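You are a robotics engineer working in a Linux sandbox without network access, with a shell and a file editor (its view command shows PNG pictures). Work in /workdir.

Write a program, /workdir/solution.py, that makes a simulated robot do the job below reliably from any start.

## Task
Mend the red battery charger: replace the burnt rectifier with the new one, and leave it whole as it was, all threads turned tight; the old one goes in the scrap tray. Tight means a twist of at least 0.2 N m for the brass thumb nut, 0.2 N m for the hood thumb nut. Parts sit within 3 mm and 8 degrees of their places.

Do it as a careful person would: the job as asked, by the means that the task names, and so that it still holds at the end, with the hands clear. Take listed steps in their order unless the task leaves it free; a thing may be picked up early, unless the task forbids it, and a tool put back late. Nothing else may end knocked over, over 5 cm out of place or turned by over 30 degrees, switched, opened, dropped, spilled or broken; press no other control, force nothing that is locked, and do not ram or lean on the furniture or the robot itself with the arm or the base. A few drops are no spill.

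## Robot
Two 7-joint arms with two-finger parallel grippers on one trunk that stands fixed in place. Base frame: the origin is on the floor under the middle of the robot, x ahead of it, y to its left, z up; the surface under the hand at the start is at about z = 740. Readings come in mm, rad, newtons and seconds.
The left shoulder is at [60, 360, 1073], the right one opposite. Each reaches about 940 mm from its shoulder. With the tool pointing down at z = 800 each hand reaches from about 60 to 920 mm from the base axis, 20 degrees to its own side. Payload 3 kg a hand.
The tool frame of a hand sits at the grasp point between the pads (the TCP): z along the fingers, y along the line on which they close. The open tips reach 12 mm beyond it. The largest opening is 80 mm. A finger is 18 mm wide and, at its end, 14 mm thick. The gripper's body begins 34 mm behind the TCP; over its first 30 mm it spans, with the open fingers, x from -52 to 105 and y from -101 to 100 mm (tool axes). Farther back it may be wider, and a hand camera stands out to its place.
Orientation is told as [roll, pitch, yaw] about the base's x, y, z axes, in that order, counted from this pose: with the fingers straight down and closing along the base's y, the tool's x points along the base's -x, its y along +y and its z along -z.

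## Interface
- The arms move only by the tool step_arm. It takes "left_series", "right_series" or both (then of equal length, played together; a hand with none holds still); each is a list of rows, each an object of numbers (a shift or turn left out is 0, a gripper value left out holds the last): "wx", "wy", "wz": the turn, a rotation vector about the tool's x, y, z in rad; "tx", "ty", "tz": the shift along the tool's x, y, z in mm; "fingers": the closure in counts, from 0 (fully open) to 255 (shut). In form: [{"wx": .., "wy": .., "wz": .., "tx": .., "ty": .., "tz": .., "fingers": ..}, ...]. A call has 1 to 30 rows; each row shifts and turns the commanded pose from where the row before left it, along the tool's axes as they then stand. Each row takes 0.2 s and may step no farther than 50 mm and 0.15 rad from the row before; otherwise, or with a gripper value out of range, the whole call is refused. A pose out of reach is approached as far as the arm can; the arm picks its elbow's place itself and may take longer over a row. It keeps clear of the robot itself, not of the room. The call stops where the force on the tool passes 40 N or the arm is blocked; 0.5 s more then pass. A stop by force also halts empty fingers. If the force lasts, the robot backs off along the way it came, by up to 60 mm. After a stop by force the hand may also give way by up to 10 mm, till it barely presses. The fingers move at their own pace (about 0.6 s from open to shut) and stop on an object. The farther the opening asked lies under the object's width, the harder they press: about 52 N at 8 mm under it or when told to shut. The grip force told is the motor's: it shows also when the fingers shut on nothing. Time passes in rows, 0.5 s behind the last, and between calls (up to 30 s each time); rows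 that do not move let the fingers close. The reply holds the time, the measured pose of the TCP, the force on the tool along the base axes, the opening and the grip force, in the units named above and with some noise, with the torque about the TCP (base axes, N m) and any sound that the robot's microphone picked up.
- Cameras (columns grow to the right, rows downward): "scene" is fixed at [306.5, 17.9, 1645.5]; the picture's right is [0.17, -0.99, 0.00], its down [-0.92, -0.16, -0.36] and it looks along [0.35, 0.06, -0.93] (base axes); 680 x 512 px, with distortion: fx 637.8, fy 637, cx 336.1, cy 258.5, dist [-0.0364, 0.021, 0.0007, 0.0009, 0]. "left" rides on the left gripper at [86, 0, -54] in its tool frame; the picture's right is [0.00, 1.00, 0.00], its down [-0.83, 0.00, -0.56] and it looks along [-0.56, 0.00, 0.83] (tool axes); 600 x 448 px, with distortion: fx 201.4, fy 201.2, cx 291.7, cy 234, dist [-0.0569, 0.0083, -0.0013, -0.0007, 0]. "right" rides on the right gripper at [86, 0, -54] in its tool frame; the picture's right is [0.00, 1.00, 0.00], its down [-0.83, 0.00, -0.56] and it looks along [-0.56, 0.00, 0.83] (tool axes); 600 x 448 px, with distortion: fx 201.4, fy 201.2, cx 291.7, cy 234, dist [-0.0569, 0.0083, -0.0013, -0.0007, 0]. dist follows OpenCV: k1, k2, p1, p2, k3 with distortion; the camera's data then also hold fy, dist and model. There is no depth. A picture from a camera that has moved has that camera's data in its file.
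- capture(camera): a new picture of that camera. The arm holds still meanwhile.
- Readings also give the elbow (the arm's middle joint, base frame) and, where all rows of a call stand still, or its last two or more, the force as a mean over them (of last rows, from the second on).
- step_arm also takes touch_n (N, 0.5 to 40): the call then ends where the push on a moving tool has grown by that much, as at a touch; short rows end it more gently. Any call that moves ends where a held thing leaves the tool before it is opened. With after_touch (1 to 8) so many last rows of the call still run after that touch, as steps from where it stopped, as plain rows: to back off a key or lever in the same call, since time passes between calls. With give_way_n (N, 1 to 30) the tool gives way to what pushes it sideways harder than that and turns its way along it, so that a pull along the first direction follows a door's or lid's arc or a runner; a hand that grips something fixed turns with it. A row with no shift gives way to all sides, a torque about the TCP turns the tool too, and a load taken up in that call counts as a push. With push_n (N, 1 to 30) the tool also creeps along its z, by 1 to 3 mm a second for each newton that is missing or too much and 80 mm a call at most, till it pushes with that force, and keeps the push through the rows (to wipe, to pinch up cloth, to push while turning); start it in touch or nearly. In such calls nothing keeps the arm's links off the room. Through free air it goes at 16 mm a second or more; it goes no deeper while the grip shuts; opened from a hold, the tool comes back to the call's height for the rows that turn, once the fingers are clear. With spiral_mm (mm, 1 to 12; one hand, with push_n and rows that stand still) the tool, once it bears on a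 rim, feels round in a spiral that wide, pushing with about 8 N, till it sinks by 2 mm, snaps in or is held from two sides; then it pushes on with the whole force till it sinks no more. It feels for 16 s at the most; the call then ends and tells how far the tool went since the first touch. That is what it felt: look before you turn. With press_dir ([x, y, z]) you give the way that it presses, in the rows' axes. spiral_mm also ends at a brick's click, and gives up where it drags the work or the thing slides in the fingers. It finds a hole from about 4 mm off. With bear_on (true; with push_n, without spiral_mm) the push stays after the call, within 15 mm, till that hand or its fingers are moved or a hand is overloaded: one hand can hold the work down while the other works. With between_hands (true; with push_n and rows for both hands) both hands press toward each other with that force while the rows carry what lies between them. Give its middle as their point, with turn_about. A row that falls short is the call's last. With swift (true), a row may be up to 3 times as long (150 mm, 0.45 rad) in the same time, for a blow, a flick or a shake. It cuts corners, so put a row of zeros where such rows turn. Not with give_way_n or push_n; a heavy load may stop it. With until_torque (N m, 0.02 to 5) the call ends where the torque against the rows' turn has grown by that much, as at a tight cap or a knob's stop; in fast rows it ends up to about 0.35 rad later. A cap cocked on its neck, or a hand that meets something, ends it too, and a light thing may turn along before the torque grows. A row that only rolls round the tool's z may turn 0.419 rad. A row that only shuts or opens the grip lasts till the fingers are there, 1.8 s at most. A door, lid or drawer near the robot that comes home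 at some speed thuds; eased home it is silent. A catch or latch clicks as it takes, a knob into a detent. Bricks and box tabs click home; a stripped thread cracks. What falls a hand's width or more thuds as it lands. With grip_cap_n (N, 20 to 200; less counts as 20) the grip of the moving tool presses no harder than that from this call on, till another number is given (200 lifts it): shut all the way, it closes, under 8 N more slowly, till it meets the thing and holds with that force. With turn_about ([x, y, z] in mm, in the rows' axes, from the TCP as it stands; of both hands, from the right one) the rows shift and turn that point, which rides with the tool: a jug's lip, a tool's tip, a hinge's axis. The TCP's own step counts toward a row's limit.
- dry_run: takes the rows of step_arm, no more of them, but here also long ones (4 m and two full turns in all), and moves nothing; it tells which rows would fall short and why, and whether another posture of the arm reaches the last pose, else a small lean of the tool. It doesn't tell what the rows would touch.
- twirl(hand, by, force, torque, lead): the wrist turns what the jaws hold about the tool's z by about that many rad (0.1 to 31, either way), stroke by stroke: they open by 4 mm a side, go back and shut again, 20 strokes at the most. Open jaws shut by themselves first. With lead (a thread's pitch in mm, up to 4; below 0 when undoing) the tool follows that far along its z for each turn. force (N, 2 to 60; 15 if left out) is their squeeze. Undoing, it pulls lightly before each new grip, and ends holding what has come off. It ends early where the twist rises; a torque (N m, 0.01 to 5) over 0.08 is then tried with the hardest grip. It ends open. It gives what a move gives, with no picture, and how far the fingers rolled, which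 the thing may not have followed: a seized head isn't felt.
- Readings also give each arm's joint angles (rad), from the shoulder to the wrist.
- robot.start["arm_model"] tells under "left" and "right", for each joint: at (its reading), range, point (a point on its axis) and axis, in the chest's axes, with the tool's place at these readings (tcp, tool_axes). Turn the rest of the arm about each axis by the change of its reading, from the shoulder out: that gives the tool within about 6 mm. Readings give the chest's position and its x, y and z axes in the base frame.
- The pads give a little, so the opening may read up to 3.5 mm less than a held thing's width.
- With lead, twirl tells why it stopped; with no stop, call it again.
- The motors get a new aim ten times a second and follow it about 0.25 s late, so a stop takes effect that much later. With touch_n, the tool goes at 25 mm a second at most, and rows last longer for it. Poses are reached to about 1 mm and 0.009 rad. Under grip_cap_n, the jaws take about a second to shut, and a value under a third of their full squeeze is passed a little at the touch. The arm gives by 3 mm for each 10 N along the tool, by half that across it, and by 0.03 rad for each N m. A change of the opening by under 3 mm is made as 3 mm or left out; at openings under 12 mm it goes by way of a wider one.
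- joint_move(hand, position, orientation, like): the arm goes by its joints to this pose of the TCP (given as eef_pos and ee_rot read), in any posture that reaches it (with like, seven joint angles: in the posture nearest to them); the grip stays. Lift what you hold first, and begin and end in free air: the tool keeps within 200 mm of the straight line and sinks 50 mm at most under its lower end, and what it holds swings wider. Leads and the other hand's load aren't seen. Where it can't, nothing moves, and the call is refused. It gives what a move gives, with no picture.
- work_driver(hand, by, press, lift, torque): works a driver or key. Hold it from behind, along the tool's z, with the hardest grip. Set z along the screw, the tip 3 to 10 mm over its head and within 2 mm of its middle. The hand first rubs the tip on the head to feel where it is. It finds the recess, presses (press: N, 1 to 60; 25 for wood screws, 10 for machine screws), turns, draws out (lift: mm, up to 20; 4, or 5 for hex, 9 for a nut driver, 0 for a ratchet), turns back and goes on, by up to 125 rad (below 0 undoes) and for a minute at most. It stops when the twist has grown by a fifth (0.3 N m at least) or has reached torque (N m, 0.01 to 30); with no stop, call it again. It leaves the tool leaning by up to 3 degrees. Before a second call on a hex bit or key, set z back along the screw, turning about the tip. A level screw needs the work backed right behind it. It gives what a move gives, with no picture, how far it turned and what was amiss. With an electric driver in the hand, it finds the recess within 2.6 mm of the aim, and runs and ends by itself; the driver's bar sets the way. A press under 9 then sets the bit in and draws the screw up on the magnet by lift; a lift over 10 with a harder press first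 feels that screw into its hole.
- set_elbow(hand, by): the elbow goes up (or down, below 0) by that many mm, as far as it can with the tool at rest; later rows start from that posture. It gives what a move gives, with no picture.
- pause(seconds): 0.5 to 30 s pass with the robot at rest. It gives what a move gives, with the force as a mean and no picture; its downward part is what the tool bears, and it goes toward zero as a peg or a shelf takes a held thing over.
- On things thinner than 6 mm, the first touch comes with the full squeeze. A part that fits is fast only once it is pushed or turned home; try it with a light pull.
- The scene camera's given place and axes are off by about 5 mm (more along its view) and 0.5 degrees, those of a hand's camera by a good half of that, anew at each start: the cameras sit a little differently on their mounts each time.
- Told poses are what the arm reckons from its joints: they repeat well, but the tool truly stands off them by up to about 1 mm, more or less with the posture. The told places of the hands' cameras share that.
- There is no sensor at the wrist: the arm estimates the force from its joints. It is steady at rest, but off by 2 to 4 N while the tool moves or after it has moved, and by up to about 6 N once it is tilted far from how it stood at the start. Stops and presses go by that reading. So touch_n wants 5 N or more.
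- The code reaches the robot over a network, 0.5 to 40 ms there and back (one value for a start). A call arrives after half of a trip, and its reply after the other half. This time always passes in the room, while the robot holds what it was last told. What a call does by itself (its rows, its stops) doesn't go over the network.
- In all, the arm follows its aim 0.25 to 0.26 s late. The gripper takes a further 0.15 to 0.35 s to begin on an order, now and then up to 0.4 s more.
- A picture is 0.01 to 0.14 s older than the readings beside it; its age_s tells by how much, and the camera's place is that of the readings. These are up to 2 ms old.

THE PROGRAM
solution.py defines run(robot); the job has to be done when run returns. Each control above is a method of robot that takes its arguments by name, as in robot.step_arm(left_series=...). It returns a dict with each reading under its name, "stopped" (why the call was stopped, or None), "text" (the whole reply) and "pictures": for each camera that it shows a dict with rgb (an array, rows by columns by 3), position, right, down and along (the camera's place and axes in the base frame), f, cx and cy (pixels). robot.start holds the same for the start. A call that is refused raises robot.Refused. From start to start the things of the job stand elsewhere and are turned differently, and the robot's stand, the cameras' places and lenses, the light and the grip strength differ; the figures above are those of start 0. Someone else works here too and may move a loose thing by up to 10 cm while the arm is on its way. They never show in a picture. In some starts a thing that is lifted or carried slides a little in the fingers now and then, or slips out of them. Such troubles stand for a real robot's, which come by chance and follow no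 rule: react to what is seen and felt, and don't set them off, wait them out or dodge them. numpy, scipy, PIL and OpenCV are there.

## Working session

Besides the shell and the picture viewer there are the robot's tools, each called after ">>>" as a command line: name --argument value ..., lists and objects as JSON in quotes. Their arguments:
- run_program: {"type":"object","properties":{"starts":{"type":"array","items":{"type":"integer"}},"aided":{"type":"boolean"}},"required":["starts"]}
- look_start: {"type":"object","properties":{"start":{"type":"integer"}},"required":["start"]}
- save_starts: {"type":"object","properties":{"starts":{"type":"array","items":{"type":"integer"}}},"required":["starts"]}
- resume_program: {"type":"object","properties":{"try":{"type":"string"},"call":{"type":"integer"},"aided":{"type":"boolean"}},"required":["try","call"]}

Start 0 reads:
t: 0.0
left_eef_pos: [521.5, 350.6, 1047.8]
left_ee_rot: [-0.002, 0.0, 0.0]
left_ft_force: [-0.1, 0.0, 0.0]
left_wrist_torque: [0.01, -0.02, 0.0]
left_width: 80.1
left_grip_force: 0.0
left_joint angles: [0.016, -0.23, 0.003, 2.389, 0.002, 0.981, 0.019]
left_elbow: [68.0, 360.2, 1398.9]
right_eef_pos: [618.5, -225.0, 1084.2]
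right_ee_rot: [0.0, 0.0, -0.002]
right_ft_force: [0.5, 0.0, 0.5]
right_wrist_torque: [0.0, 0.05, -0.01]
right_width: 80.1
right_grip_force: 0.0
right_joint angles: [0.155, 0.07, 0.084, 1.948, -0.007, 1.124, 0.243]
right_elbow: [162.1, -337.0, 1382.1]
chest position: [0.0, -0.1, 1072.9]
chest axes: [[1.0, 0.0, 0.0], [0.0, 1.0, 0.0], [0.0, 0.0, 1.0]]
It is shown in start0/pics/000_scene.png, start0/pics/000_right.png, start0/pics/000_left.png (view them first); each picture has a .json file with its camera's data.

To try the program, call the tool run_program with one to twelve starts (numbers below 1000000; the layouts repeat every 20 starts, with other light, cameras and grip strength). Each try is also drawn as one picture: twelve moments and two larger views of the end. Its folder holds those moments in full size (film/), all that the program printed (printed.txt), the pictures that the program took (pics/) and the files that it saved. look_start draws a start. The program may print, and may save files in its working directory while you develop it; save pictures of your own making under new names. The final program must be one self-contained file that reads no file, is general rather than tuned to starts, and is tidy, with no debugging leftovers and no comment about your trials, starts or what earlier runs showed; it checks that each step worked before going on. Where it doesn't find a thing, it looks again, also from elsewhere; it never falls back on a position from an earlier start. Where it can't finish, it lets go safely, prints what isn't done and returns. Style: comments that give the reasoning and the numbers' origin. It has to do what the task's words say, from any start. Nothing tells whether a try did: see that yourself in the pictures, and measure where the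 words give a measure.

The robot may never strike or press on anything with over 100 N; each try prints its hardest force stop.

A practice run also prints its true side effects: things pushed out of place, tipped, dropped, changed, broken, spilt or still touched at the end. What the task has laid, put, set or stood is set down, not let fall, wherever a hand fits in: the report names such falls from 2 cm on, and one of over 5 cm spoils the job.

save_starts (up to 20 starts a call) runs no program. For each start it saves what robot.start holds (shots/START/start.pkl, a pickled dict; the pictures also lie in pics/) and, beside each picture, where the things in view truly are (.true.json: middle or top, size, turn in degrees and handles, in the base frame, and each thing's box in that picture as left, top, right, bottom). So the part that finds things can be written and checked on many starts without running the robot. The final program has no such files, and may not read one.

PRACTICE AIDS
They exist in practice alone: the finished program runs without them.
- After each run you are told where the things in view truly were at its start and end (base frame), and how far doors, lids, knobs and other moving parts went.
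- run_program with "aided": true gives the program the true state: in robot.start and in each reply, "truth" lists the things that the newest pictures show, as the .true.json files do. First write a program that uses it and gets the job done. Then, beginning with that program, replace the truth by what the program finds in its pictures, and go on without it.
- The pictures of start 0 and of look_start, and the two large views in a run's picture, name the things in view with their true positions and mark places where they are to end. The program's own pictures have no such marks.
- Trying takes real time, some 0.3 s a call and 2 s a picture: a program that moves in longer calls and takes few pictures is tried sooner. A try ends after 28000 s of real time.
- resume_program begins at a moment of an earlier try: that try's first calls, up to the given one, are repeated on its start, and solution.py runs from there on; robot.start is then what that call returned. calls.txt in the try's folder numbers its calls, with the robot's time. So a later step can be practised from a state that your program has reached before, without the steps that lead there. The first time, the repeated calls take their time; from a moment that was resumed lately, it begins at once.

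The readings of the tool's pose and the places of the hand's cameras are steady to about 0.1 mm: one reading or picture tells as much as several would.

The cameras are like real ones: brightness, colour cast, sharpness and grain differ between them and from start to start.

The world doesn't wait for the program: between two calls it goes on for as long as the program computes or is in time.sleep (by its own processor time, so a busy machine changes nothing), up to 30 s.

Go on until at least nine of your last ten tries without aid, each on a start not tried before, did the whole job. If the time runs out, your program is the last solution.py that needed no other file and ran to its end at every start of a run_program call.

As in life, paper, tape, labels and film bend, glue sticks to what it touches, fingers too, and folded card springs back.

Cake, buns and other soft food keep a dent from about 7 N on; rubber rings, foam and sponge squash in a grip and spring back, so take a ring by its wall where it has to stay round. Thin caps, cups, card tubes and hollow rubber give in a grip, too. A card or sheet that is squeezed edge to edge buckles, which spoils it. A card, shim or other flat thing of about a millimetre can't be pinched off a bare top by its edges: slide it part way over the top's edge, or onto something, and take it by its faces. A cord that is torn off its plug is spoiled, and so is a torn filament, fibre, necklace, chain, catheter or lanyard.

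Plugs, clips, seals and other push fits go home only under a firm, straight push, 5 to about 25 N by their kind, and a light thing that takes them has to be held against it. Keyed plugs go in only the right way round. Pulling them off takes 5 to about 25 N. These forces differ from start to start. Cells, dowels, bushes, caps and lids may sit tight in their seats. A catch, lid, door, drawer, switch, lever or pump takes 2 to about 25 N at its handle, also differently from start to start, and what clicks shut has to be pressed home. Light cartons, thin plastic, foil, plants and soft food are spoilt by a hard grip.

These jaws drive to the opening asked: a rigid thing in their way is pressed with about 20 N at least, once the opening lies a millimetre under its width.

```bash
cd /workdir; ls -laR . | head -50; cat start0/pics/*.json; nproc; free -g; python3 -c "import cv2, scipy, numpy; print(cv2.__version__, scipy.__version__, numpy.__version__)"; pip list 2>/dev/null
```

```text
.:
total 16
drwxr-xr-x  4 agent agent 4096 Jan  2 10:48 .
drwxr-xr-x 22 root  root  4096 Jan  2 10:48 ..
drwxr-xr-x  2 agent agent 4096 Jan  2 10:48 pics
drwxr-xr-x  3 agent agent 4096 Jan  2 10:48 start0

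./pics:
total 8
drwxr-xr-x 2 agent agent 4096 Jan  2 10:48 .
drwxr-xr-x 4 agent agent 4096 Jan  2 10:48 ..

./start0:
total 12
drwxr-xr-x 3 agent agent 4096 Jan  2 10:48 .
drwxr-xr-x 4 agent agent 4096 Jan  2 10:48 ..
drwxr-xr-x 2 agent agent 4096 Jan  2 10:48 pics

./start0/pics:
total 1172
drwxr-xr-x 2 agent agent   4096 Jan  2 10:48 .
drwxr-xr-x 3 agent agent   4096 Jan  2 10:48 ..
-rw-r--r-- 1 agent agent    275 Jan  1  1970 000_left.json
-rw-r--r-- 1 agent agent 342072 Jan  1  1970 000_left.png
-rw-r--r-- 1 agent agent    274 Jan  1  1970 000_right.json
-rw-r--r-- 1 agent agent 361500 Jan  1  1970 000_right.png
-rw-r--r-- 1 agent agent    270 Jan  1  1970 000_scene.json
-rw-r--r-- 1 agent agent 467036 Jan  1  1970 000_scene.png
{"position": [436.0, 350.8, 1100.6], "right": [-0.0007, 1.0, -0.0018], "down": [0.8265, 0.0016, 0.5629], "along": [0.5629, -0.0011, -0.8265], "f": 201.4, "cx": 291.7, "cy": 234.0, "fy": 201.2, "dist": [-0.0569, 0.0083, -0.0013, -0.0007, 0], "model": "radial", "age_s": 0.115}{"position": [531.3, -225.8, 1137.3], "right": [0.0006, 1.0, -0.001], "down": [0.8262, 0.0001, 0.5634], "along": [0.5634, -0.0012, -0.8262], "f": 201.4, "cx": 291.7, "cy": 234.0, "fy": 201.2, "dist": [-0.0569, 0.0083, -0.0013, -0.0007, 0], "model": "radial", "age_s": 0.109}{"position": [306.5, 17.9, 1645.5], "right": [0.17, -0.9854, 0.0], "down": [-0.9196, -0.1586, -0.3595], "along": [0.3543, 0.0611, -0.9331], "f": 637.8, "cx": 336.1, "cy": 258.5, "fy": 637.0, "dist": [-0.0364, 0.021, 0.0007, 0.0009, 0], "model": "radial", "age_s": 0.087}2
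               total        used        free      shared  buff/cache   available
Mem:               3           0           3           0           0           3
Swap:              0           0           0
4.12.0 1.16.1 2.3.5
```

View /workdir/start0/pics/000_scene.png

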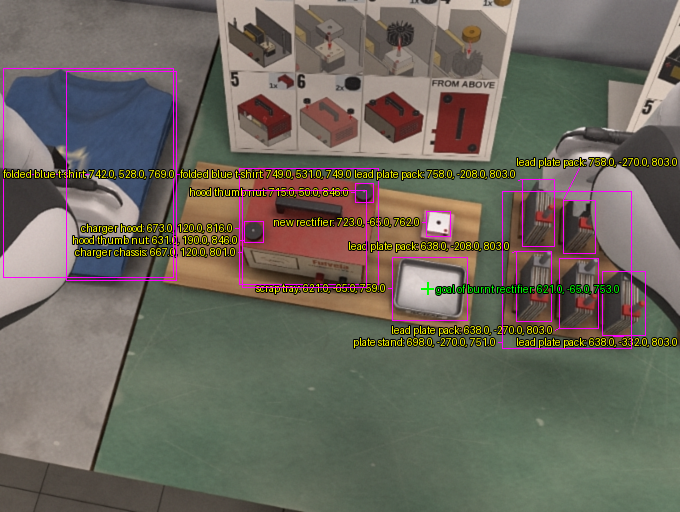

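View /workdir/start0/pics/000_right.png

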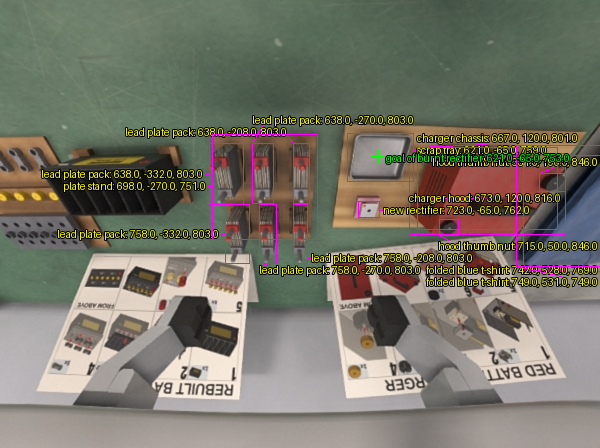

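View /workdir/start0/pics/000_left.png

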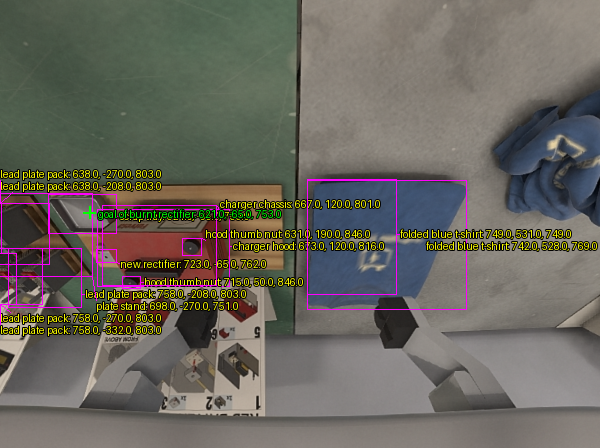

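>>> save_starts --starts '[0,1,2,3,4,5,6,7,8,9,10,11,12,13,14,15,16,17,18,19]'

```text
shots/0: start.pkl, pics/000_scene.true.json, pics/000_right.true.json, pics/000_left.true.json
shots/1: start.pkl, pics/000_scene.true.json, pics/000_right.true.json, pics/000_left.true.json
shots/2: start.pkl, pics/000_scene.true.json, pics/000_right.true.json, pics/000_left.true.json
shots/3: start.pkl, pics/000_scene.true.json, pics/000_right.true.json, pics/000_left.true.json
shots/4: start.pkl, pics/000_scene.true.json, pics/000_right.true.json, pics/000_left.true.json
shots/5: start.pkl, pics/000_scene.true.json, pics/000_right.true.json, pics/000_left.true.json
shots/6: start.pkl, pics/000_scene.true.json, pics/000_right.true.json, pics/000_left.true.json
shots/7: start.pkl, pics/000_scene.true.json, pics/000_right.true.json, pics/000_left.true.json
shots/8: start.pkl, pics/000_scene.true.json, pics/000_right.true.json, pics/000_left.true.json
shots/9: start.pkl, pics/000_scene.true.json, pics/000_right.true.json, pics/000_left.true.json
shots/10: start.pkl, pics/000_scene.true.json, pics/000_right.true.json, pics/000_left.true.json
shots/11: start.pkl, pics/000_scene.true.json, pics/000_right.true.json, pics/000_left.true.json
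shots/12: start.pkl, pics/000_scene.true.json, pics/000_right.true.json, pics/000_left.true.json
shots/13: start.pkl, pics/000_scene.true.json, pics/000_right.true.json, pics/000_left.true.json
shots/14: start.pkl, pics/000_scene.true.json, pics/000_right.true.json, pics/000_left.true.json
shots/15: start.pkl, pics/000_scene.true.json, pics/000_right.true.json, pics/000_left.true.json
shots/16: start.pkl, pics/000_scene.true.json, pics/000_right.true.json, pics/000_left.true.json
shots/17: start.pkl, pics/000_scene.true.json, pics/000_right.true.json, pics/000_left.true.json
shots/18: start.pkl, pics/000_scene.true.json, pics/000_right.true.json, pics/000_left.true.json
shots/19: start.pkl, pics/000_scene.true.json, pics/000_right.true.json, pics/000_left.true.json
```

```bash
cd /workdir; ls shots/0 shots/0/pics; cat shots/0/pics/000_scene.true.json; python3 -c "
import pickle
d=pickle.load(open('shots/0/start.pkl','rb'))
for k,v in d.items():
    if k=='pictures':
        for c,p in v.items(): print(c,{a:(b if a!='rgb' else b.shape) for a,b in p.items()})
    else: print(k,repr(v))
"
```

```text
shots/0:
pics
start.pkl

shots/0/pics:
000_left.json
000_left.png
000_left.true.json
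000_right.json
000_right.png
000_right.true.json
000_scene.json
000_scene.png
000_scene.true.json
{"time_s": 0.0, "things": [{"name": "new rectifier", "centre": [723.0, -65.0, 762.0], "size": [32.0, 32.0, 21.0], "yaw": -90.0, "tilt": 0, "foot_top_z": [752.0, 773.0], "box": [426, 211, 450, 236]}, {"name": "charger hood", "centre": [673.0, 120.0, 816.0], "size": [176.0, 124.0, 114.0], "yaw": -90.0, "tilt": 0, "foot_top_z": [759.0, 873.0], "box": [239, 168, 378, 284]}, {"name": "hood thumb nut", "centre": [631.0, 190.0, 846.0], "size": [26.0, 26.0, 14.0], "yaw": -90.0, "tilt": 0, "foot_top_z": [839.0, 853.0], "box": [244, 221, 263, 242]}, {"name": "hood thumb nut", "centre": [715.0, 50.0, 846.0], "size": [26.0, 26.0, 14.0], "yaw": -90.0, "tilt": 0, "foot_top_z": [839.0, 853.0], "box": [355, 183, 373, 202]}, {"name": "scrap", "top": [621.0, -65.0, 753.0], "size": [94.0, 74.0], "yaw": -90.0}, {"name": "lead plate pack", "centre": [638.0, -208.0, 803.0], "size": [24.0, 76.0, 110.0], "yaw": -90.0, "tilt": 0, "foot_top_z": [748.0, 858.0], "box": [516, 251, 551, 321]}, {"name": "lead plate pack", "centre": [638.0, -270.0, 803.0], "size": [24.0, 76.0, 110.0], "yaw": -90.0, "tilt": 0, "foot_top_z": [748.0, 858.0], "box": [559, 258, 598, 328]}, {"name": "lead plate pack", "centre": [638.0, -332.0, 803.0], "size": [24.0, 76.0, 110.0], "yaw": -90.0, "tilt": 0, "foot_top_z": [748.0, 858.0], "box": [602, 271, 645, 335]}, {"name": "lead plate pack", "centre": [758.0, -208.0, 803.0], "size": [24.0, 76.0, 110.0], "yaw": -90.0, "tilt": 0, "foot_top_z": [748.0, 858.0], "box": [522, 179, 554, 246]}, {"name": "lead plate pack", "centre": [758.0, -270.0, 803.0], "size": [24.0, 76.0, 110.0], "yaw": -90.0, "tilt": 0, "foot_top_z": [748.0, 858.0], "box": [563, 200, 595, 253]}, {"name": "lead plate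 pack", "centre": [758.0, -332.0, 803.0], "size": [24.0, 76.0, 110.0], "yaw": -90.0, "tilt": 0, "foot_top_z": [748.0, 858.0]}, {"name": "plate stand", "centre": [698.0, -270.0, 751.0], "size": [184.0, 224.0, 22.0], "yaw": -90.0, "tilt": 0, "foot_top_z": [740.0, 762.0], "box": [502, 191, 631, 348]}, {"name": "scrap tray", "centre": [621.0, -65.0, 759.0], "size": [100.0, 80.0, 20.0], "yaw": -90.0, "tilt": 0, "foot_top_z": [749.0, 769.0], "box": [392, 257, 467, 320]}, {"name": "charger chassis", "centre": [667.0, 120.0, 801.0], "size": [168.0, 134.0, 105.0], "yaw": -90.0, "tilt": 0, "foot_top_z": [749.0, 854.0], "box": [242, 190, 366, 287]}, {"name": "folded blue t-shirt", "centre": [742.0, 528.0, 769.0], "size": [286.0, 372.0, 20.0], "yaw": -89.0, "tilt": 0, "foot_top_z": [756.0, 781.0], "box": [3, 68, 173, 277]}, {"name": "folded blue t-shirt", "centre": [749.0, 531.0, 749.0], "size": [286.0, 372.0, 20.0], "yaw": -91.0, "tilt": 0, "foot_top_z": [736.0, 762.0], "box": [66, 71, 176, 280]}]}stopped None
text 't: 0.0\nleft_eef_pos: [521.5, 350.6, 1047.8]\nleft_ee_rot: [-0.002, 0.0, 0.0]\nleft_ft_force: [-0.1, 0.0, 0.0]\nleft_wrist_torque: [0.01, -0.02, 0.0]\nleft_width: 80.1\nleft_grip_force: 0.0\nleft_joint angles: [0.016, -0.23, 0.003, 2.389, 0.002, 0.981, 0.019]\nleft_elbow: [68.0, 360.2, 1398.9]\nright_eef_pos: [618.5, -225.0, 1084.2]\nright_ee_rot: [0.0, 0.0, -0.002]\nright_ft_force: [0.5, 0.0, 0.5]\nright_wrist_torque: [0.0, 0.05, -0.01]\nright_width: 80.1\nright_grip_force: 0.0\nright_joint angles: [0.155, 0.07, 0.084, 1.948, -0.007, 1.124, 0.243]\nright_elbow: [162.1, -337.0, 1382.1]\nchest position: [0.0, -0.1, 1072.9]\nchest axes: [[1.0, 0.0, 0.0], [0.0, 1.0, 0.0], [0.0, 0.0, 1.0]]'
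t 0.0
left_eef_pos [521.5, 350.6, 1047.8]
left_ee_rot [-0.002, 0.0, 0.0]
left_ft_force [-0.1, 0.0, 0.0]
left_wrist_torque [0.01, -0.02, 0.0]
left_width 80.1
left_grip_force 0.0
left_joint angles [0.016, -0.23, 0.003, 2.389, 0.002, 0.981, 0.019]
left_elbow [68.0, 360.2, 1398.9]
right_eef_pos [618.5, -225.0, 1084.2]
right_ee_rot [0.0, 0.0, -0.002]
right_ft_force [0.5, 0.0, 0.5]
right_wrist_torque [0.0, 0.05, -0.01]
right_width 80.1
right_grip_force 0.0
right_joint angles [0.155, 0.07, 0.084, 1.948, -0.007, 1.124, 0.243]
right_elbow [162.1, -337.0, 1382.1]
chest position [0.0, -0.1, 1072.9]
chest axes [[1.0, 0.0, 0.0], [0.0, 1.0, 0.0], [0.0, 0.0, 1.0]]
scene {'position': array([ 306.5,   17.9, 1645.5]), 'right': array([ 0.17  , -0.9854,  0.    ]), 'down': array([-0.9196, -0.1586, -0.3595]), 'along': array([ 0.3543,  0.0611, -0.9331]), 'f': 637.8, 'cx': 336.1, 'cy': 258.5, 'fy': 637.0, 'dist': array([-0.0364,  0.021 ,  0.0007,  0.0009,  0.    ]), 'model': 'radial', 'age_s': 0.087, 'rgb': (512, 680, 3)}
right {'position': array([ 531.3, -225.8, 1137.3]), 'right': array([ 6.e-04,  1.e+00, -1.e-03]), 'down': array([8.262e-01, 1.000e-04, 5.634e-01]), 'along': array([ 0.5634, -0.0012, -0.8262]), 'f': 201.4, 'cx': 291.7, 'cy': 234.0, 'fy': 201.2, 'dist': array([-0.0569,  0.0083, -0.0013, -0.0007,  0.    ]), 'model': 'radial', 'age_s': 0.109, 'rgb': (448, 600, 3)}
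left {'position': array([ 436. ,  350.8, 1100.6]), 'right': array([-7.0e-04,  1.0e+00, -1.8e-03]), 'down': array([0.8265, 0.0016, 0.5629]), 'along': array([ 0.5629, -0.0011, -0.8265]), 'f': 201.4, 'cx': 291.7, 'cy': 234.0, 'fy': 201.2, 'dist': array([-0.0569,  0.0083, -0.0013, -0.0007,  0.    ]), 'model': 'radial', 'age_s': 0.115, 'rgb': (448, 600, 3)}
arm_model {'left': {'at': [0.01588, -0.22986, 0.00401, 2.38988, 0.00244, 0.9814, 0.01885], 'range': [[-2.86234, 2.86234], [-1.72788, 1.72788], [-2.86234, 2.86234], [0.10472, 3.03687], [-2.86234, 2.86234], [-0.57596, 3.12414], [-3.64774, 2.07694]], 'point': [[60.0, 360.0, 0.0], [60.0, 360.0, 0.0], [-12.0, 361.1, 307.7], [68.3, 359.5, 326.5], [433.3, 352.5, 181.7], [433.3, 352.5, 181.7], [521.4, 350.7, 74.7]], 'axis': [[0.0, 0.0, -1.0], [0.0159, 0.9999, 0.0], [0.2278, -0.0036, -0.9737], [0.0198, 0.9998, 0.0009], [-0.8313, 0.0159, 0.5557], [0.0184, 0.9998, -0.0011], [-0.0003, 0.0011, 1.0]], 'slides': [False, False, False, False, False, False, False], 'tcp': [521.4, 350.6, -25.3], 'tool_axes': [[-1.0, -0.0005, -0.0003], [-0.0005, 1.0, -0.0011], [0.0003, -0.0011, -1.0]]}, 'right': {'at': [0.15481, 0.06999, 0.08447, 1.94726, -0.00698, 1.12382, 0.24295], 'range': [[-2.86234, 2.86234], [-1.72788, 1.72788], [-2.86234, 2.86234], [0.10472, 3.03687], [-2.86234, 2.86234], [-0.57596, 3.12414], [-3.64774, 2.07694]], 'point': [[60.0, -360.0, 0.0], [60.0, -360.0, 0.0], [81.8, -356.6, 315.2], [161.8, -337.1, 309.5], [532.8, -246.1, 218.2], [532.8, -246.1, 218.2], [618.3, -225.0, 111.3]], 'axis': [[0.0, 0.0, 1.0], [-0.1543, 0.988, 0.0], [0.069, 0.0108, 0.9976], [-0.2368, 0.9715, 0.0059], [0.8758, 0.2161, -0.4315], [-0.2397, 0.9708, -0.0004], [0.0008, -0.0002, -1.0]], 'slides': [False, False, False, False, False, False, False], 'tcp': [618.4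, -225.0, 11.3], 'tool_axes': [[-1.0, 0.0009, -0.0008], [0.0009, 1.0, -0.0002], [0.0008, -0.0002, -1.0]]}}
```

```bash
cd /workdir; mkdir -p tmp; cat > mont.py <<'E'
import pickle,cv2,numpy as np
for g in range(0,20,6):
    ims=[]
    for s in range(g,min(g+6,20)):
        d=pickle.load(open(f'shots/{s}/start.pkl','rb'))
        im=d['pictures']['scene']['rgb'][:,:,::-1].copy()
        cv2.putText(im,str(s),(10,30),0,1,(0,255,255),2)
        ims.append(im)
    while len(ims)<6: ims.append(np.zeros_like(ims[0]))
    ims=[cv2.resize(i,(680,512)) for i in ims]
    cv2.imwrite(f'tmp/m{g}.png',np.vstack([np.hstack(ims[:3]),np.hstack(ims[3:])]))
E
python3 mont.py
```

```text
(no output)
```

View /workdir/tmp/m0.png

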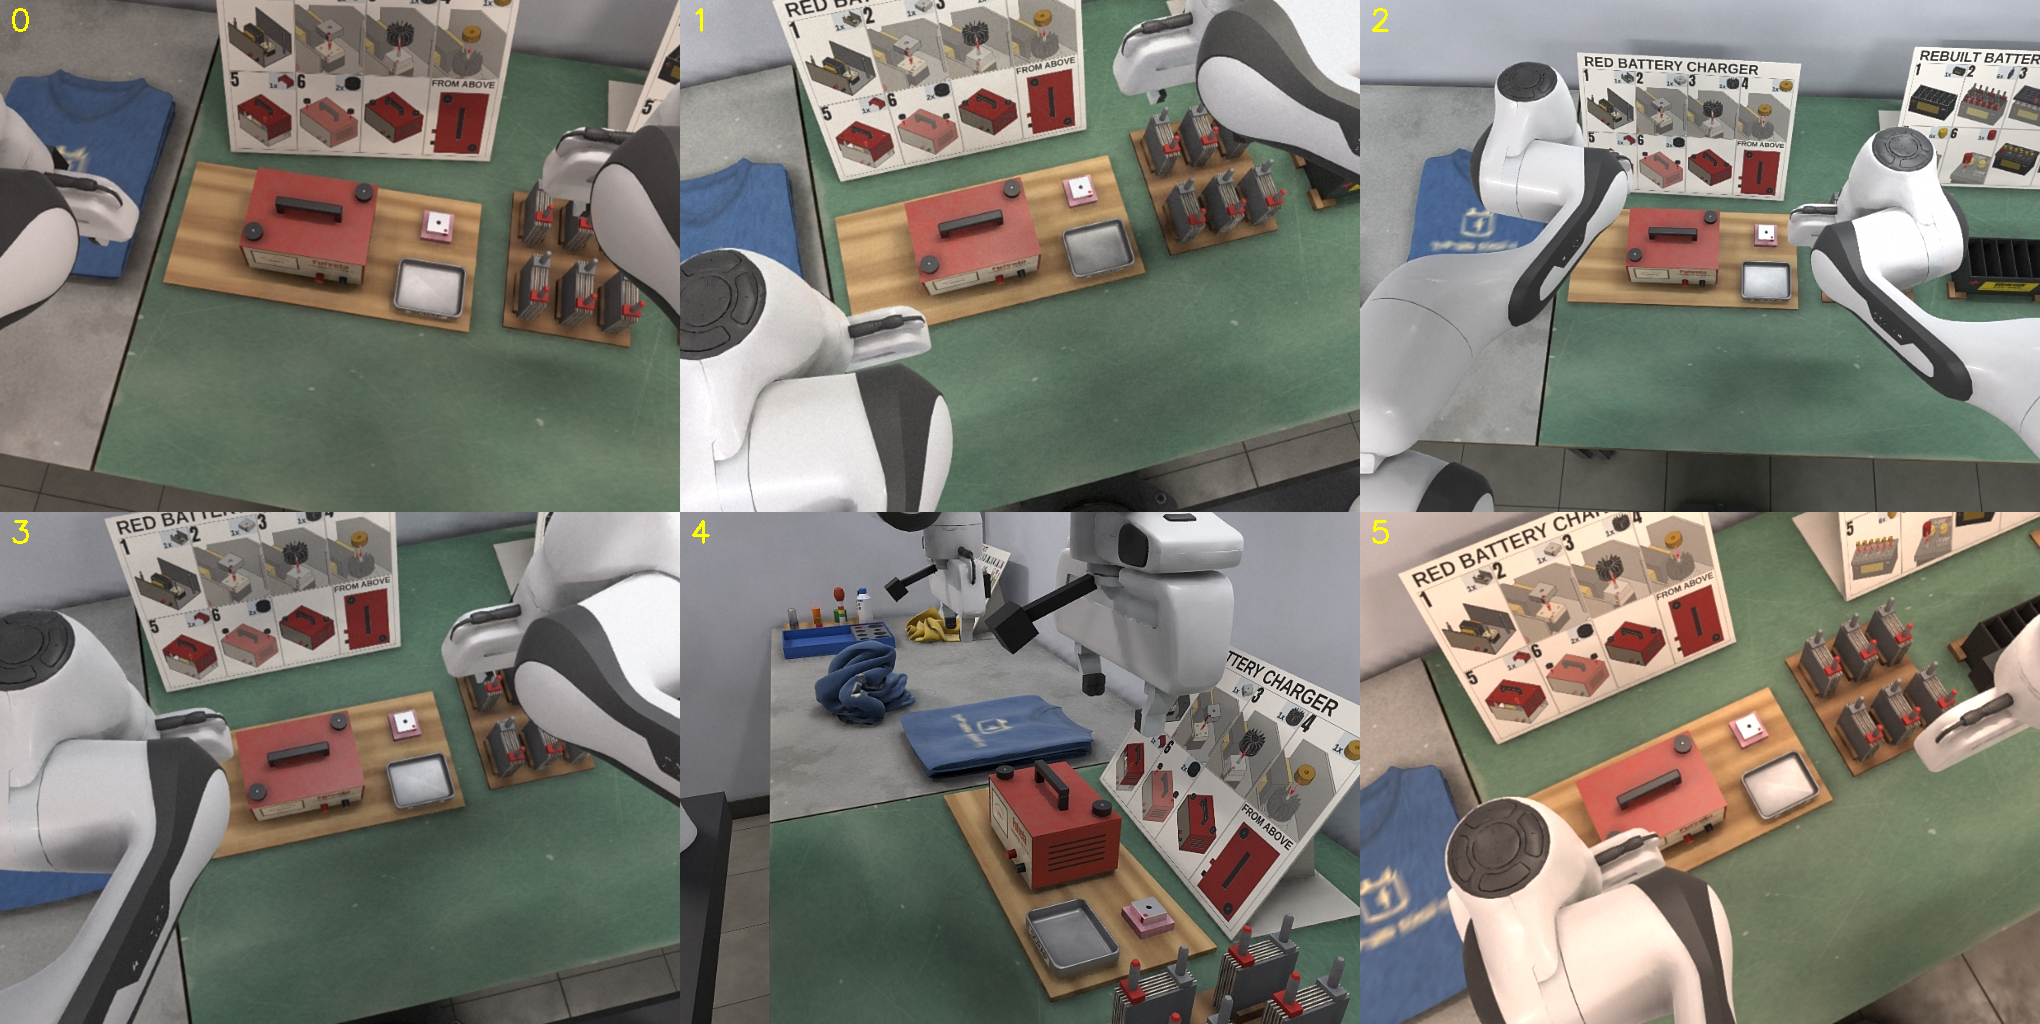

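```bash
cd /workdir; cat > lst.py <<'E'
import json,pickle,glob
for s in range(20):
    th={}
    L=[]
    for c in ['scene','left','right']:
        for t in json.load(open(f'shots/{s}/pics/000_{c}.true.json'))['things']:
            k=(t['name'],tuple(t.get('centre',t.get('top'))))
            if k not in th: th[k]=t
    d=pickle.load(open(f'shots/{s}/start.pkl','rb'))
    print('==',s,d['left_eef_pos'],d['right_eef_pos'],d['pictures']['scene']['position'],d['pictures']['scene']['f'],d['pictures']['left']['f'],d['pictures']['scene']['rgb'].shape,d['pictures']['left']['rgb'].shape)
    oth=set()
    for k,t in th.items():
        if k[0] in('new rectifier','charger hood','hood thumb nut','scrap tray') : print('   ',k[0],k[1],t['size'],t['yaw'],t['foot_top_z'][0])
        else: oth.add(k[0])
    print('    ',oth-{'scrap','charger chassis'})
E
python3 lst.py
```

```text
== 0 [521.5, 350.6, 1047.8] [618.5, -225.0, 1084.2] [ 306.5   17.9 1645.5] 637.8 201.4 (512, 680, 3) (448, 600, 3)
    new rectifier (723.0, -65.0, 762.0) [32.0, 32.0, 21.0] -90.0 752.0
    charger hood (673.0, 120.0, 816.0) [176.0, 124.0, 114.0] -90.0 759.0
    hood thumb nut (631.0, 190.0, 846.0) [26.0, 26.0, 14.0] -90.0 839.0
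    hood thumb nut (715.0, 50.0, 846.0) [26.0, 26.0, 14.0] -90.0 839.0
    scrap tray (621.0, -65.0, 759.0) [100.0, 80.0, 20.0] -90.0 749.0
     {'lead plate pack', 'plate stand', 'folded blue t-shirt'}
== 1 [436.5, 288.8, 1054.9] [633.1, -152.0, 1099.1] [ 317.7  129.5 1684.6] 620.9 201.4 (512, 680, 3) (448, 600, 3)
    new rectifier (673.0, -65.0, 762.0) [32.0, 32.0, 21.0] -90.0 752.0
    charger hood (623.0, 120.0, 816.0) [176.0, 124.0, 114.0] -90.0 759.0
    hood thumb nut (581.0, 190.0, 846.0) [26.0, 26.0, 14.0] -90.0 839.0
    hood thumb nut (665.0, 50.0, 846.0) [26.0, 26.0, 14.0] -90.0 839.0
    scrap tray (571.0, -65.0, 759.0) [100.0, 80.0, 20.0] -90.0 749.0
     {'folded blue t-shirt', 'repair board', 'plate stand', 'lead plate pack'}
== 2 [623.0, 269.2, 1095.9] [560.2, -162.1, 1074.3] [ 152.3   58.7 1989.2] 661.4 201.4 (512, 680, 3) (448, 600, 3)
    new rectifier (723.0, -65.0, 762.0) [32.0, 32.0, 21.0] -90.0 752.0
    charger hood (673.0, 120.0, 816.0) [176.0, 124.0, 114.0] -90.0 759.0
    hood thumb nut (631.0, 190.0, 846.0) [26.0, 26.0, 14.0] -90.0 839.0
    hood thumb nut (715.0, 50.0, 846.0) [26.0, 26.0, 14.0] -90.0 839.0
    scrap tray (621.0, -65.0, 759.0) [100.0, 80.0, 20.0] -90.0 749.0
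     {'charger leaflet', 'repair board', 'plate stand', 'lead plate pack'}
== 3 [560.3, 237.9, 1068.1] [590.6, -193.8, 1098.2] [ 320.4   75.  1697.3] 598.5 201.4 (512, 680, 3) (448, 600, 3)
    new rectifier (673.0, -115.0, 762.0) [32.0, 32.0, 21.0] -90.0 752.0
    charger hood (623.0, 70.0, 816.0) [176.0, 124.0, 114.0] -90.0 759.0
    hood thumb nut (581.0, 140.0, 846.0) [26.0, 26.0, 14.0] -90.0 839.0
    hood thumb nut (665.0, 0.0, 846.0) [26.0, 26.0, 14.0] -90.0 839.0
    scrap tray (571.0, -115.0, 759.0) [100.0, 80.0, 20.0] -90.0 749.0
     {'folded blue t-shirt', 'repair board', 'plate stand', 'lead plate pack'}
== 4 [572.7, 390.4, 1015.1] [569.3, -133.5, 1075.5] [ 326.7 -536.2 1251.5] 594.5 201.4 (512, 680, 3) (448, 600, 3)
    new rectifier (673.0, -65.0, 762.0) [32.0, 32.0, 21.0] -90.0 752.0
    charger hood (623.0, 120.0, 816.0) [176.0, 124.0, 114.0] -90.0 759.0
    hood thumb nut (581.0, 190.0, 846.0) [26.0, 26.0, 14.0] -90.0 839.0
    hood thumb nut (665.0, 50.0, 846.0) [26.0, 26.0, 14.0] -90.0 839.0
    scrap tray (571.0, -65.0, 759.0) [100.0, 80.0, 20.0] -90.0 749.0
     {'lead plate pack', 'plate stand', 'folded blue t-shirt'}
== 5 [600.9, 300.0, 1014.4] [554.5, -152.3, 1097.1] [ 464.5  215.  1715.4] 661.4 201.4 (512, 680, 3) (448, 600, 3)
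    new rectifier (773.0, -15.0, 762.0) [32.0, 32.0, 21.0] -90.0 752.0
    charger hood (723.0, 170.0, 816.0) [176.0, 124.0, 114.0] -90.0 759.0
    hood thumb nut (681.0, 240.0, 846.0) [26.0, 26.0, 14.0] -90.0 839.0
    hood thumb nut (765.0, 100.0, 846.0) [26.0, 26.0, 14.0] -90.0 839.0
    scrap tray (671.0, -15.0, 759.0) [100.0, 80.0, 20.0] -90.0 749.0
     {'folded blue t-shirt', 'repair board', 'plate stand', 'lead plate pack'}
== 6 [566.1, 203.7, 1119.9] [602.0, -235.2, 1046.1] [ 309.4   56.7 1692.5] 625.6 201.4 (512, 680, 3) (448, 600, 3)
    new rectifier (673.0, -115.0, 762.0) [32.0, 32.0, 21.0] -90.0 752.0
    charger hood (623.0, 70.0, 816.0) [176.0, 124.0, 114.0] -90.0 759.0
    hood thumb nut (581.0, 140.0, 846.0) [26.0, 26.0, 14.0] -90.0 839.0
    hood thumb nut (665.0, 0.0, 846.0) [26.0, 26.0, 14.0] -90.0 839.0
    scrap tray (571.0, -115.0, 759.0) [100.0, 80.0, 20.0] -90.0 749.0
     {'plate stand', 'repair board', 'lead plate pack', 'six-cell battery case'}
== 7 [640.7, 262.6, 1065.9] [569.9, -288.5, 1065.6] [ 336.9  -41.3 1711.1] 635.6 201.4 (512, 680, 3) (448, 600, 3)
    new rectifier (673.0, -165.0, 762.0) [32.0, 32.0, 21.0] -90.0 752.0
    charger hood (623.0, 20.0, 816.0) [176.0, 124.0, 114.0] -90.0 759.0
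    hood thumb nut (581.0, 90.0, 846.0) [26.0, 26.0, 14.0] -90.0 839.0
    hood thumb nut (665.0, -50.0, 846.0) [26.0, 26.0, 14.0] -90.0 839.0
    scrap tray (571.0, -165.0, 759.0) [100.0, 80.0, 20.0] -90.0 749.0
     {'lead plate pack', 'plate stand', 'folded blue t-shirt'}
== 8 [511.1, 307.8, 1091.4] [564.8, -230.6, 1120.6] [ 404.2    7.1 1684.6] 611.0 201.4 (512, 680, 3) (448, 600, 3)
    new rectifier (773.0, -65.0, 762.0) [32.0, 32.0, 21.0] -90.0 752.0
    charger hood (723.0, 120.0, 816.0) [176.0, 124.0, 114.0] -90.0 759.0
    hood thumb nut (681.0, 190.0, 846.0) [26.0, 26.0, 14.0] -90.0 839.0
    hood thumb nut (765.0, 50.0, 846.0) [26.0, 26.0, 14.0] -90.0 839.0
    scrap tray (671.0, -65.0, 759.0) [100.0, 80.0, 20.0] -90.0 749.0
     {'lead plate pack', 'plate stand'}
== 9 [462.8, 253.3, 1098.1] [564.9, -147.9, 1075.4] [ 434.8  150.6 1701. ] 661.4 201.4 (512, 680, 3) (448, 600, 3)
    new rectifier (723.0, -65.0, 762.0) [32.0, 32.0, 21.0] -90.0 752.0
    charger hood (673.0, 120.0, 816.0) [176.0, 124.0, 114.0] -90.0 759.0
    hood thumb nut (631.0, 190.0, 846.0) [26.0, 26.0, 14.0] -90.0 839.0
    hood thumb nut (715.0, 50.0, 846.0) [26.0, 26.0, 14.0] -90.0 839.0
    scrap tray (621.0, -65.0, 759.0) [100.0, 80.0, 20.0] -90.0 749.0
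     {'repair board', 'plate stand', 'lead plate pack'}
== 10 [574.3, 230.7, 1087.4] [607.2, -251.5, 1117.6] [ 385.1  -30.8 1732.7] 579.4 201.4 (512, 680, 3) (448, 600, 3)
    new rectifier (673.0, -165.0, 762.0) [32.0, 32.0, 21.0] -90.0 752.0
    charger hood (623.0, 20.0, 816.0) [176.0, 124.0, 114.0] -90.0 759.0
    hood thumb nut (581.0, 90.0, 846.0) [26.0, 26.0, 14.0] -90.0 839.0
    hood thumb nut (665.0, -50.0, 846.0) [26.0, 26.0, 14.0] -90.0 839.0
    scrap tray (571.0, -165.0, 759.0) [100.0, 80.0, 20.0] -90.0 749.0
     {'lead plate pack', 'plate stand', 'folded blue t-shirt'}
== 11 [633.1, 253.3, 1058.2] [479.2, -263.5, 1101.7] [ 428.9   49.5 1710.8] 557.8 201.4 (512, 680, 3) (448, 600, 3)
    new rectifier (673.0, -165.0, 762.0) [32.0, 32.0, 21.0] -90.0 752.0
    charger hood (623.0, 20.0, 816.0) [176.0, 124.0, 114.0] -90.0 759.0
    hood thumb nut (581.0, 90.0, 846.0) [26.0, 26.0, 14.0] -90.0 839.0
    hood thumb nut (665.0, -50.0, 846.0) [26.0, 26.0, 14.0] -90.0 839.0
    scrap tray (571.0, -165.0, 759.0) [100.0, 80.0, 20.0] -90.0 749.0
     {'folded blue t-shirt', 'repair board', 'plate stand', 'lead plate pack'}
== 12 [576.3, 235.2, 1016.1] [625.4, -214.5, 1100.1] [ 418.9   11.2 1701.6] 594.8 201.4 (512, 680, 3) (448, 600, 3)
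    new rectifier (673.0, -115.0, 762.0) [32.0, 32.0, 21.0] -90.0 752.0
    charger hood (623.0, 70.0, 816.0) [176.0, 124.0, 114.0] -90.0 759.0
    hood thumb nut (581.0, 140.0, 846.0) [26.0, 26.0, 14.0] -90.0 839.0
    hood thumb nut (665.0, 0.0, 846.0) [26.0, 26.0, 14.0] -90.0 839.0
    scrap tray (571.0, -115.0, 759.0) [100.0, 80.0, 20.0] -90.0 749.0
     {'folded blue t-shirt', 'repair board', 'plate stand', 'lead plate pack'}
== 13 [577.4, 209.3, 1081.1] [509.7, -250.5, 1118.5] [ 285.3   -9.9 1667.7] 655.3 201.4 (512, 680, 3) (448, 600, 3)
    new rectifier (673.0, -115.0, 762.0) [32.0, 32.0, 21.0] -90.0 752.0
    charger hood (623.0, 70.0, 816.0) [176.0, 124.0, 114.0] -90.0 759.0
    hood thumb nut (581.0, 140.0, 846.0) [26.0, 26.0, 14.0] -90.0 839.0
    hood thumb nut (665.0, 0.0, 846.0) [26.0, 26.0, 14.0] -90.0 839.0
    scrap tray (571.0, -115.0, 759.0) [100.0, 80.0, 20.0] -90.0 749.0
     {'charger leaflet', 'repair board', 'plate stand', 'lead plate pack'}
== 14 [525.9, 185.3, 1089.2] [494.8, -217.7, 1111.5] [ 322.4   54.1 1669.9] 584.3 201.4 (512, 680, 3) (448, 600, 3)
    new rectifier (673.0, -115.0, 762.0) [32.0, 32.0, 21.0] -90.0 752.0
    charger hood (623.0, 70.0, 816.0) [176.0, 124.0, 114.0] -90.0 759.0
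    hood thumb nut (581.0, 140.0, 846.0) [26.0, 26.0, 14.0] -90.0 839.0
    hood thumb nut (665.0, 0.0, 846.0) [26.0, 26.0, 14.0] -90.0 839.0
    scrap tray (571.0, -115.0, 759.0) [100.0, 80.0, 20.0] -90.0 749.0
     {'repair board', 'plate stand', 'lead plate pack'}
== 15 [523.7, 231.1, 1059.3] [634.6, -264.1, 1077.0] [ 341.7   64.5 1708. ] 563.6 201.4 (512, 680, 3) (448, 600, 3)
    new rectifier (673.0, -165.0, 762.0) [32.0, 32.0, 21.0] -90.0 752.0
    charger hood (623.0, 20.0, 816.0) [176.0, 124.0, 114.0] -90.0 759.0
    hood thumb nut (581.0, 90.0, 846.0) [26.0, 26.0, 14.0] -90.0 839.0
    hood thumb nut (665.0, -50.0, 846.0) [26.0, 26.0, 14.0] -90.0 839.0
    scrap tray (571.0, -165.0, 759.0) [100.0, 80.0, 20.0] -90.0 749.0
     {'lead plate pack', 'plate stand', 'folded blue t-shirt'}
== 16 [522.6, 136.2, 1086.8] [461.8, -277.9, 1028.8] [ 359.8 -187.2 1688.8] 661.4 201.4 (512, 680, 3) (448, 600, 3)
    new rectifier (673.0, -165.0, 762.0) [32.0, 32.0, 21.0] -90.0 752.0
    charger hood (623.0, 20.0, 816.0) [176.0, 124.0, 114.0] -90.0 759.0
    hood thumb nut (581.0, 90.0, 846.0) [26.0, 26.0, 14.0] -90.0 839.0
    hood thumb nut (665.0, -50.0, 846.0) [26.0, 26.0, 14.0] -90.0 839.0
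    scrap tray (571.0, -165.0, 759.0) [100.0, 80.0, 20.0] -90.0 749.0
     {'repair board', 'plate stand', 'lead plate pack'}
== 17 [453.7, 263.1, 1048.8] [545.9, -159.0, 1021.6] [ 402.4  125.9 1690.3] 571.8 201.4 (512, 680, 3) (448, 600, 3)
    new rectifier (673.0, -115.0, 762.0) [32.0, 32.0, 21.0] -90.0 752.0
    charger hood (623.0, 70.0, 816.0) [176.0, 124.0, 114.0] -90.0 759.0
    hood thumb nut (581.0, 140.0, 846.0) [26.0, 26.0, 14.0] -90.0 839.0
    hood thumb nut (665.0, 0.0, 846.0) [26.0, 26.0, 14.0] -90.0 839.0
    scrap tray (571.0, -115.0, 759.0) [100.0, 80.0, 20.0] -90.0 749.0
     {'folded blue t-shirt', 'repair board', 'plate stand', 'lead plate pack'}
== 18 [465.9, 222.1, 1080.1] [553.5, -233.5, 1082.3] [ 449.6  178.3 1736.7] 661.4 201.4 (512, 680, 3) (448, 600, 3)
    new rectifier (723.0, -65.0, 762.0) [32.0, 32.0, 21.0] -90.0 752.0
    charger hood (673.0, 120.0, 816.0) [176.0, 124.0, 114.0] -90.0 759.0
    hood thumb nut (631.0, 190.0, 846.0) [26.0, 26.0, 14.0] -90.0 839.0
    hood thumb nut (715.0, 50.0, 846.0) [26.0, 26.0, 14.0] -90.0 839.0
    scrap tray (621.0, -65.0, 759.0) [100.0, 80.0, 20.0] -90.0 749.0
     {'plate stand', 'repair board', 'lead plate pack', 'six-cell battery case'}
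== 19 [513.1, 247.3, 1110.2] [630.9, -179.1, 1120.1] [ 319.    69.1 1692.6] 650.5 201.4 (512, 680, 3) (448, 600, 3)
    new rectifier (673.0, -115.0, 762.0) [32.0, 32.0, 21.0] -90.0 752.0
    charger hood (623.0, 70.0, 816.0) [176.0, 124.0, 114.0] -90.0 759.0
    hood thumb nut (581.0, 140.0, 846.0) [26.0, 26.0, 14.0] -90.0 839.0
    hood thumb nut (665.0, 0.0, 846.0) [26.0, 26.0, 14.0] -90.0 839.0
    scrap tray (571.0, -115.0, 759.0) [100.0, 80.0, 20.0] -90.0 749.0
     {'folded blue t-shirt', 'repair board', 'plate stand', 'lead plate pack'}
```

```bash
cd /workdir; python3 -c "
import pickle,cv2,numpy as np
d=pickle.load(open('shots/1/start.pkl','rb'))
im=d['pictures']['scene']['rgb'][:,:,::-1]
cv2.imwrite('tmp/a.png',cv2.resize(im[0:330,90:490],None,fx=4,fy=4,interpolation=cv2.INTER_CUBIC))
d=pickle.load(open('shots/4/start.pkl','rb'))
im=d['pictures']['scene']['rgb'][:,:,::-1]
cv2.imwrite('tmp/b.png',cv2.resize(im[130:500,260:680],None,fx=4,fy=4,interpolation=cv2.INTER_CUBIC))
"
```

```text
(no output)
```

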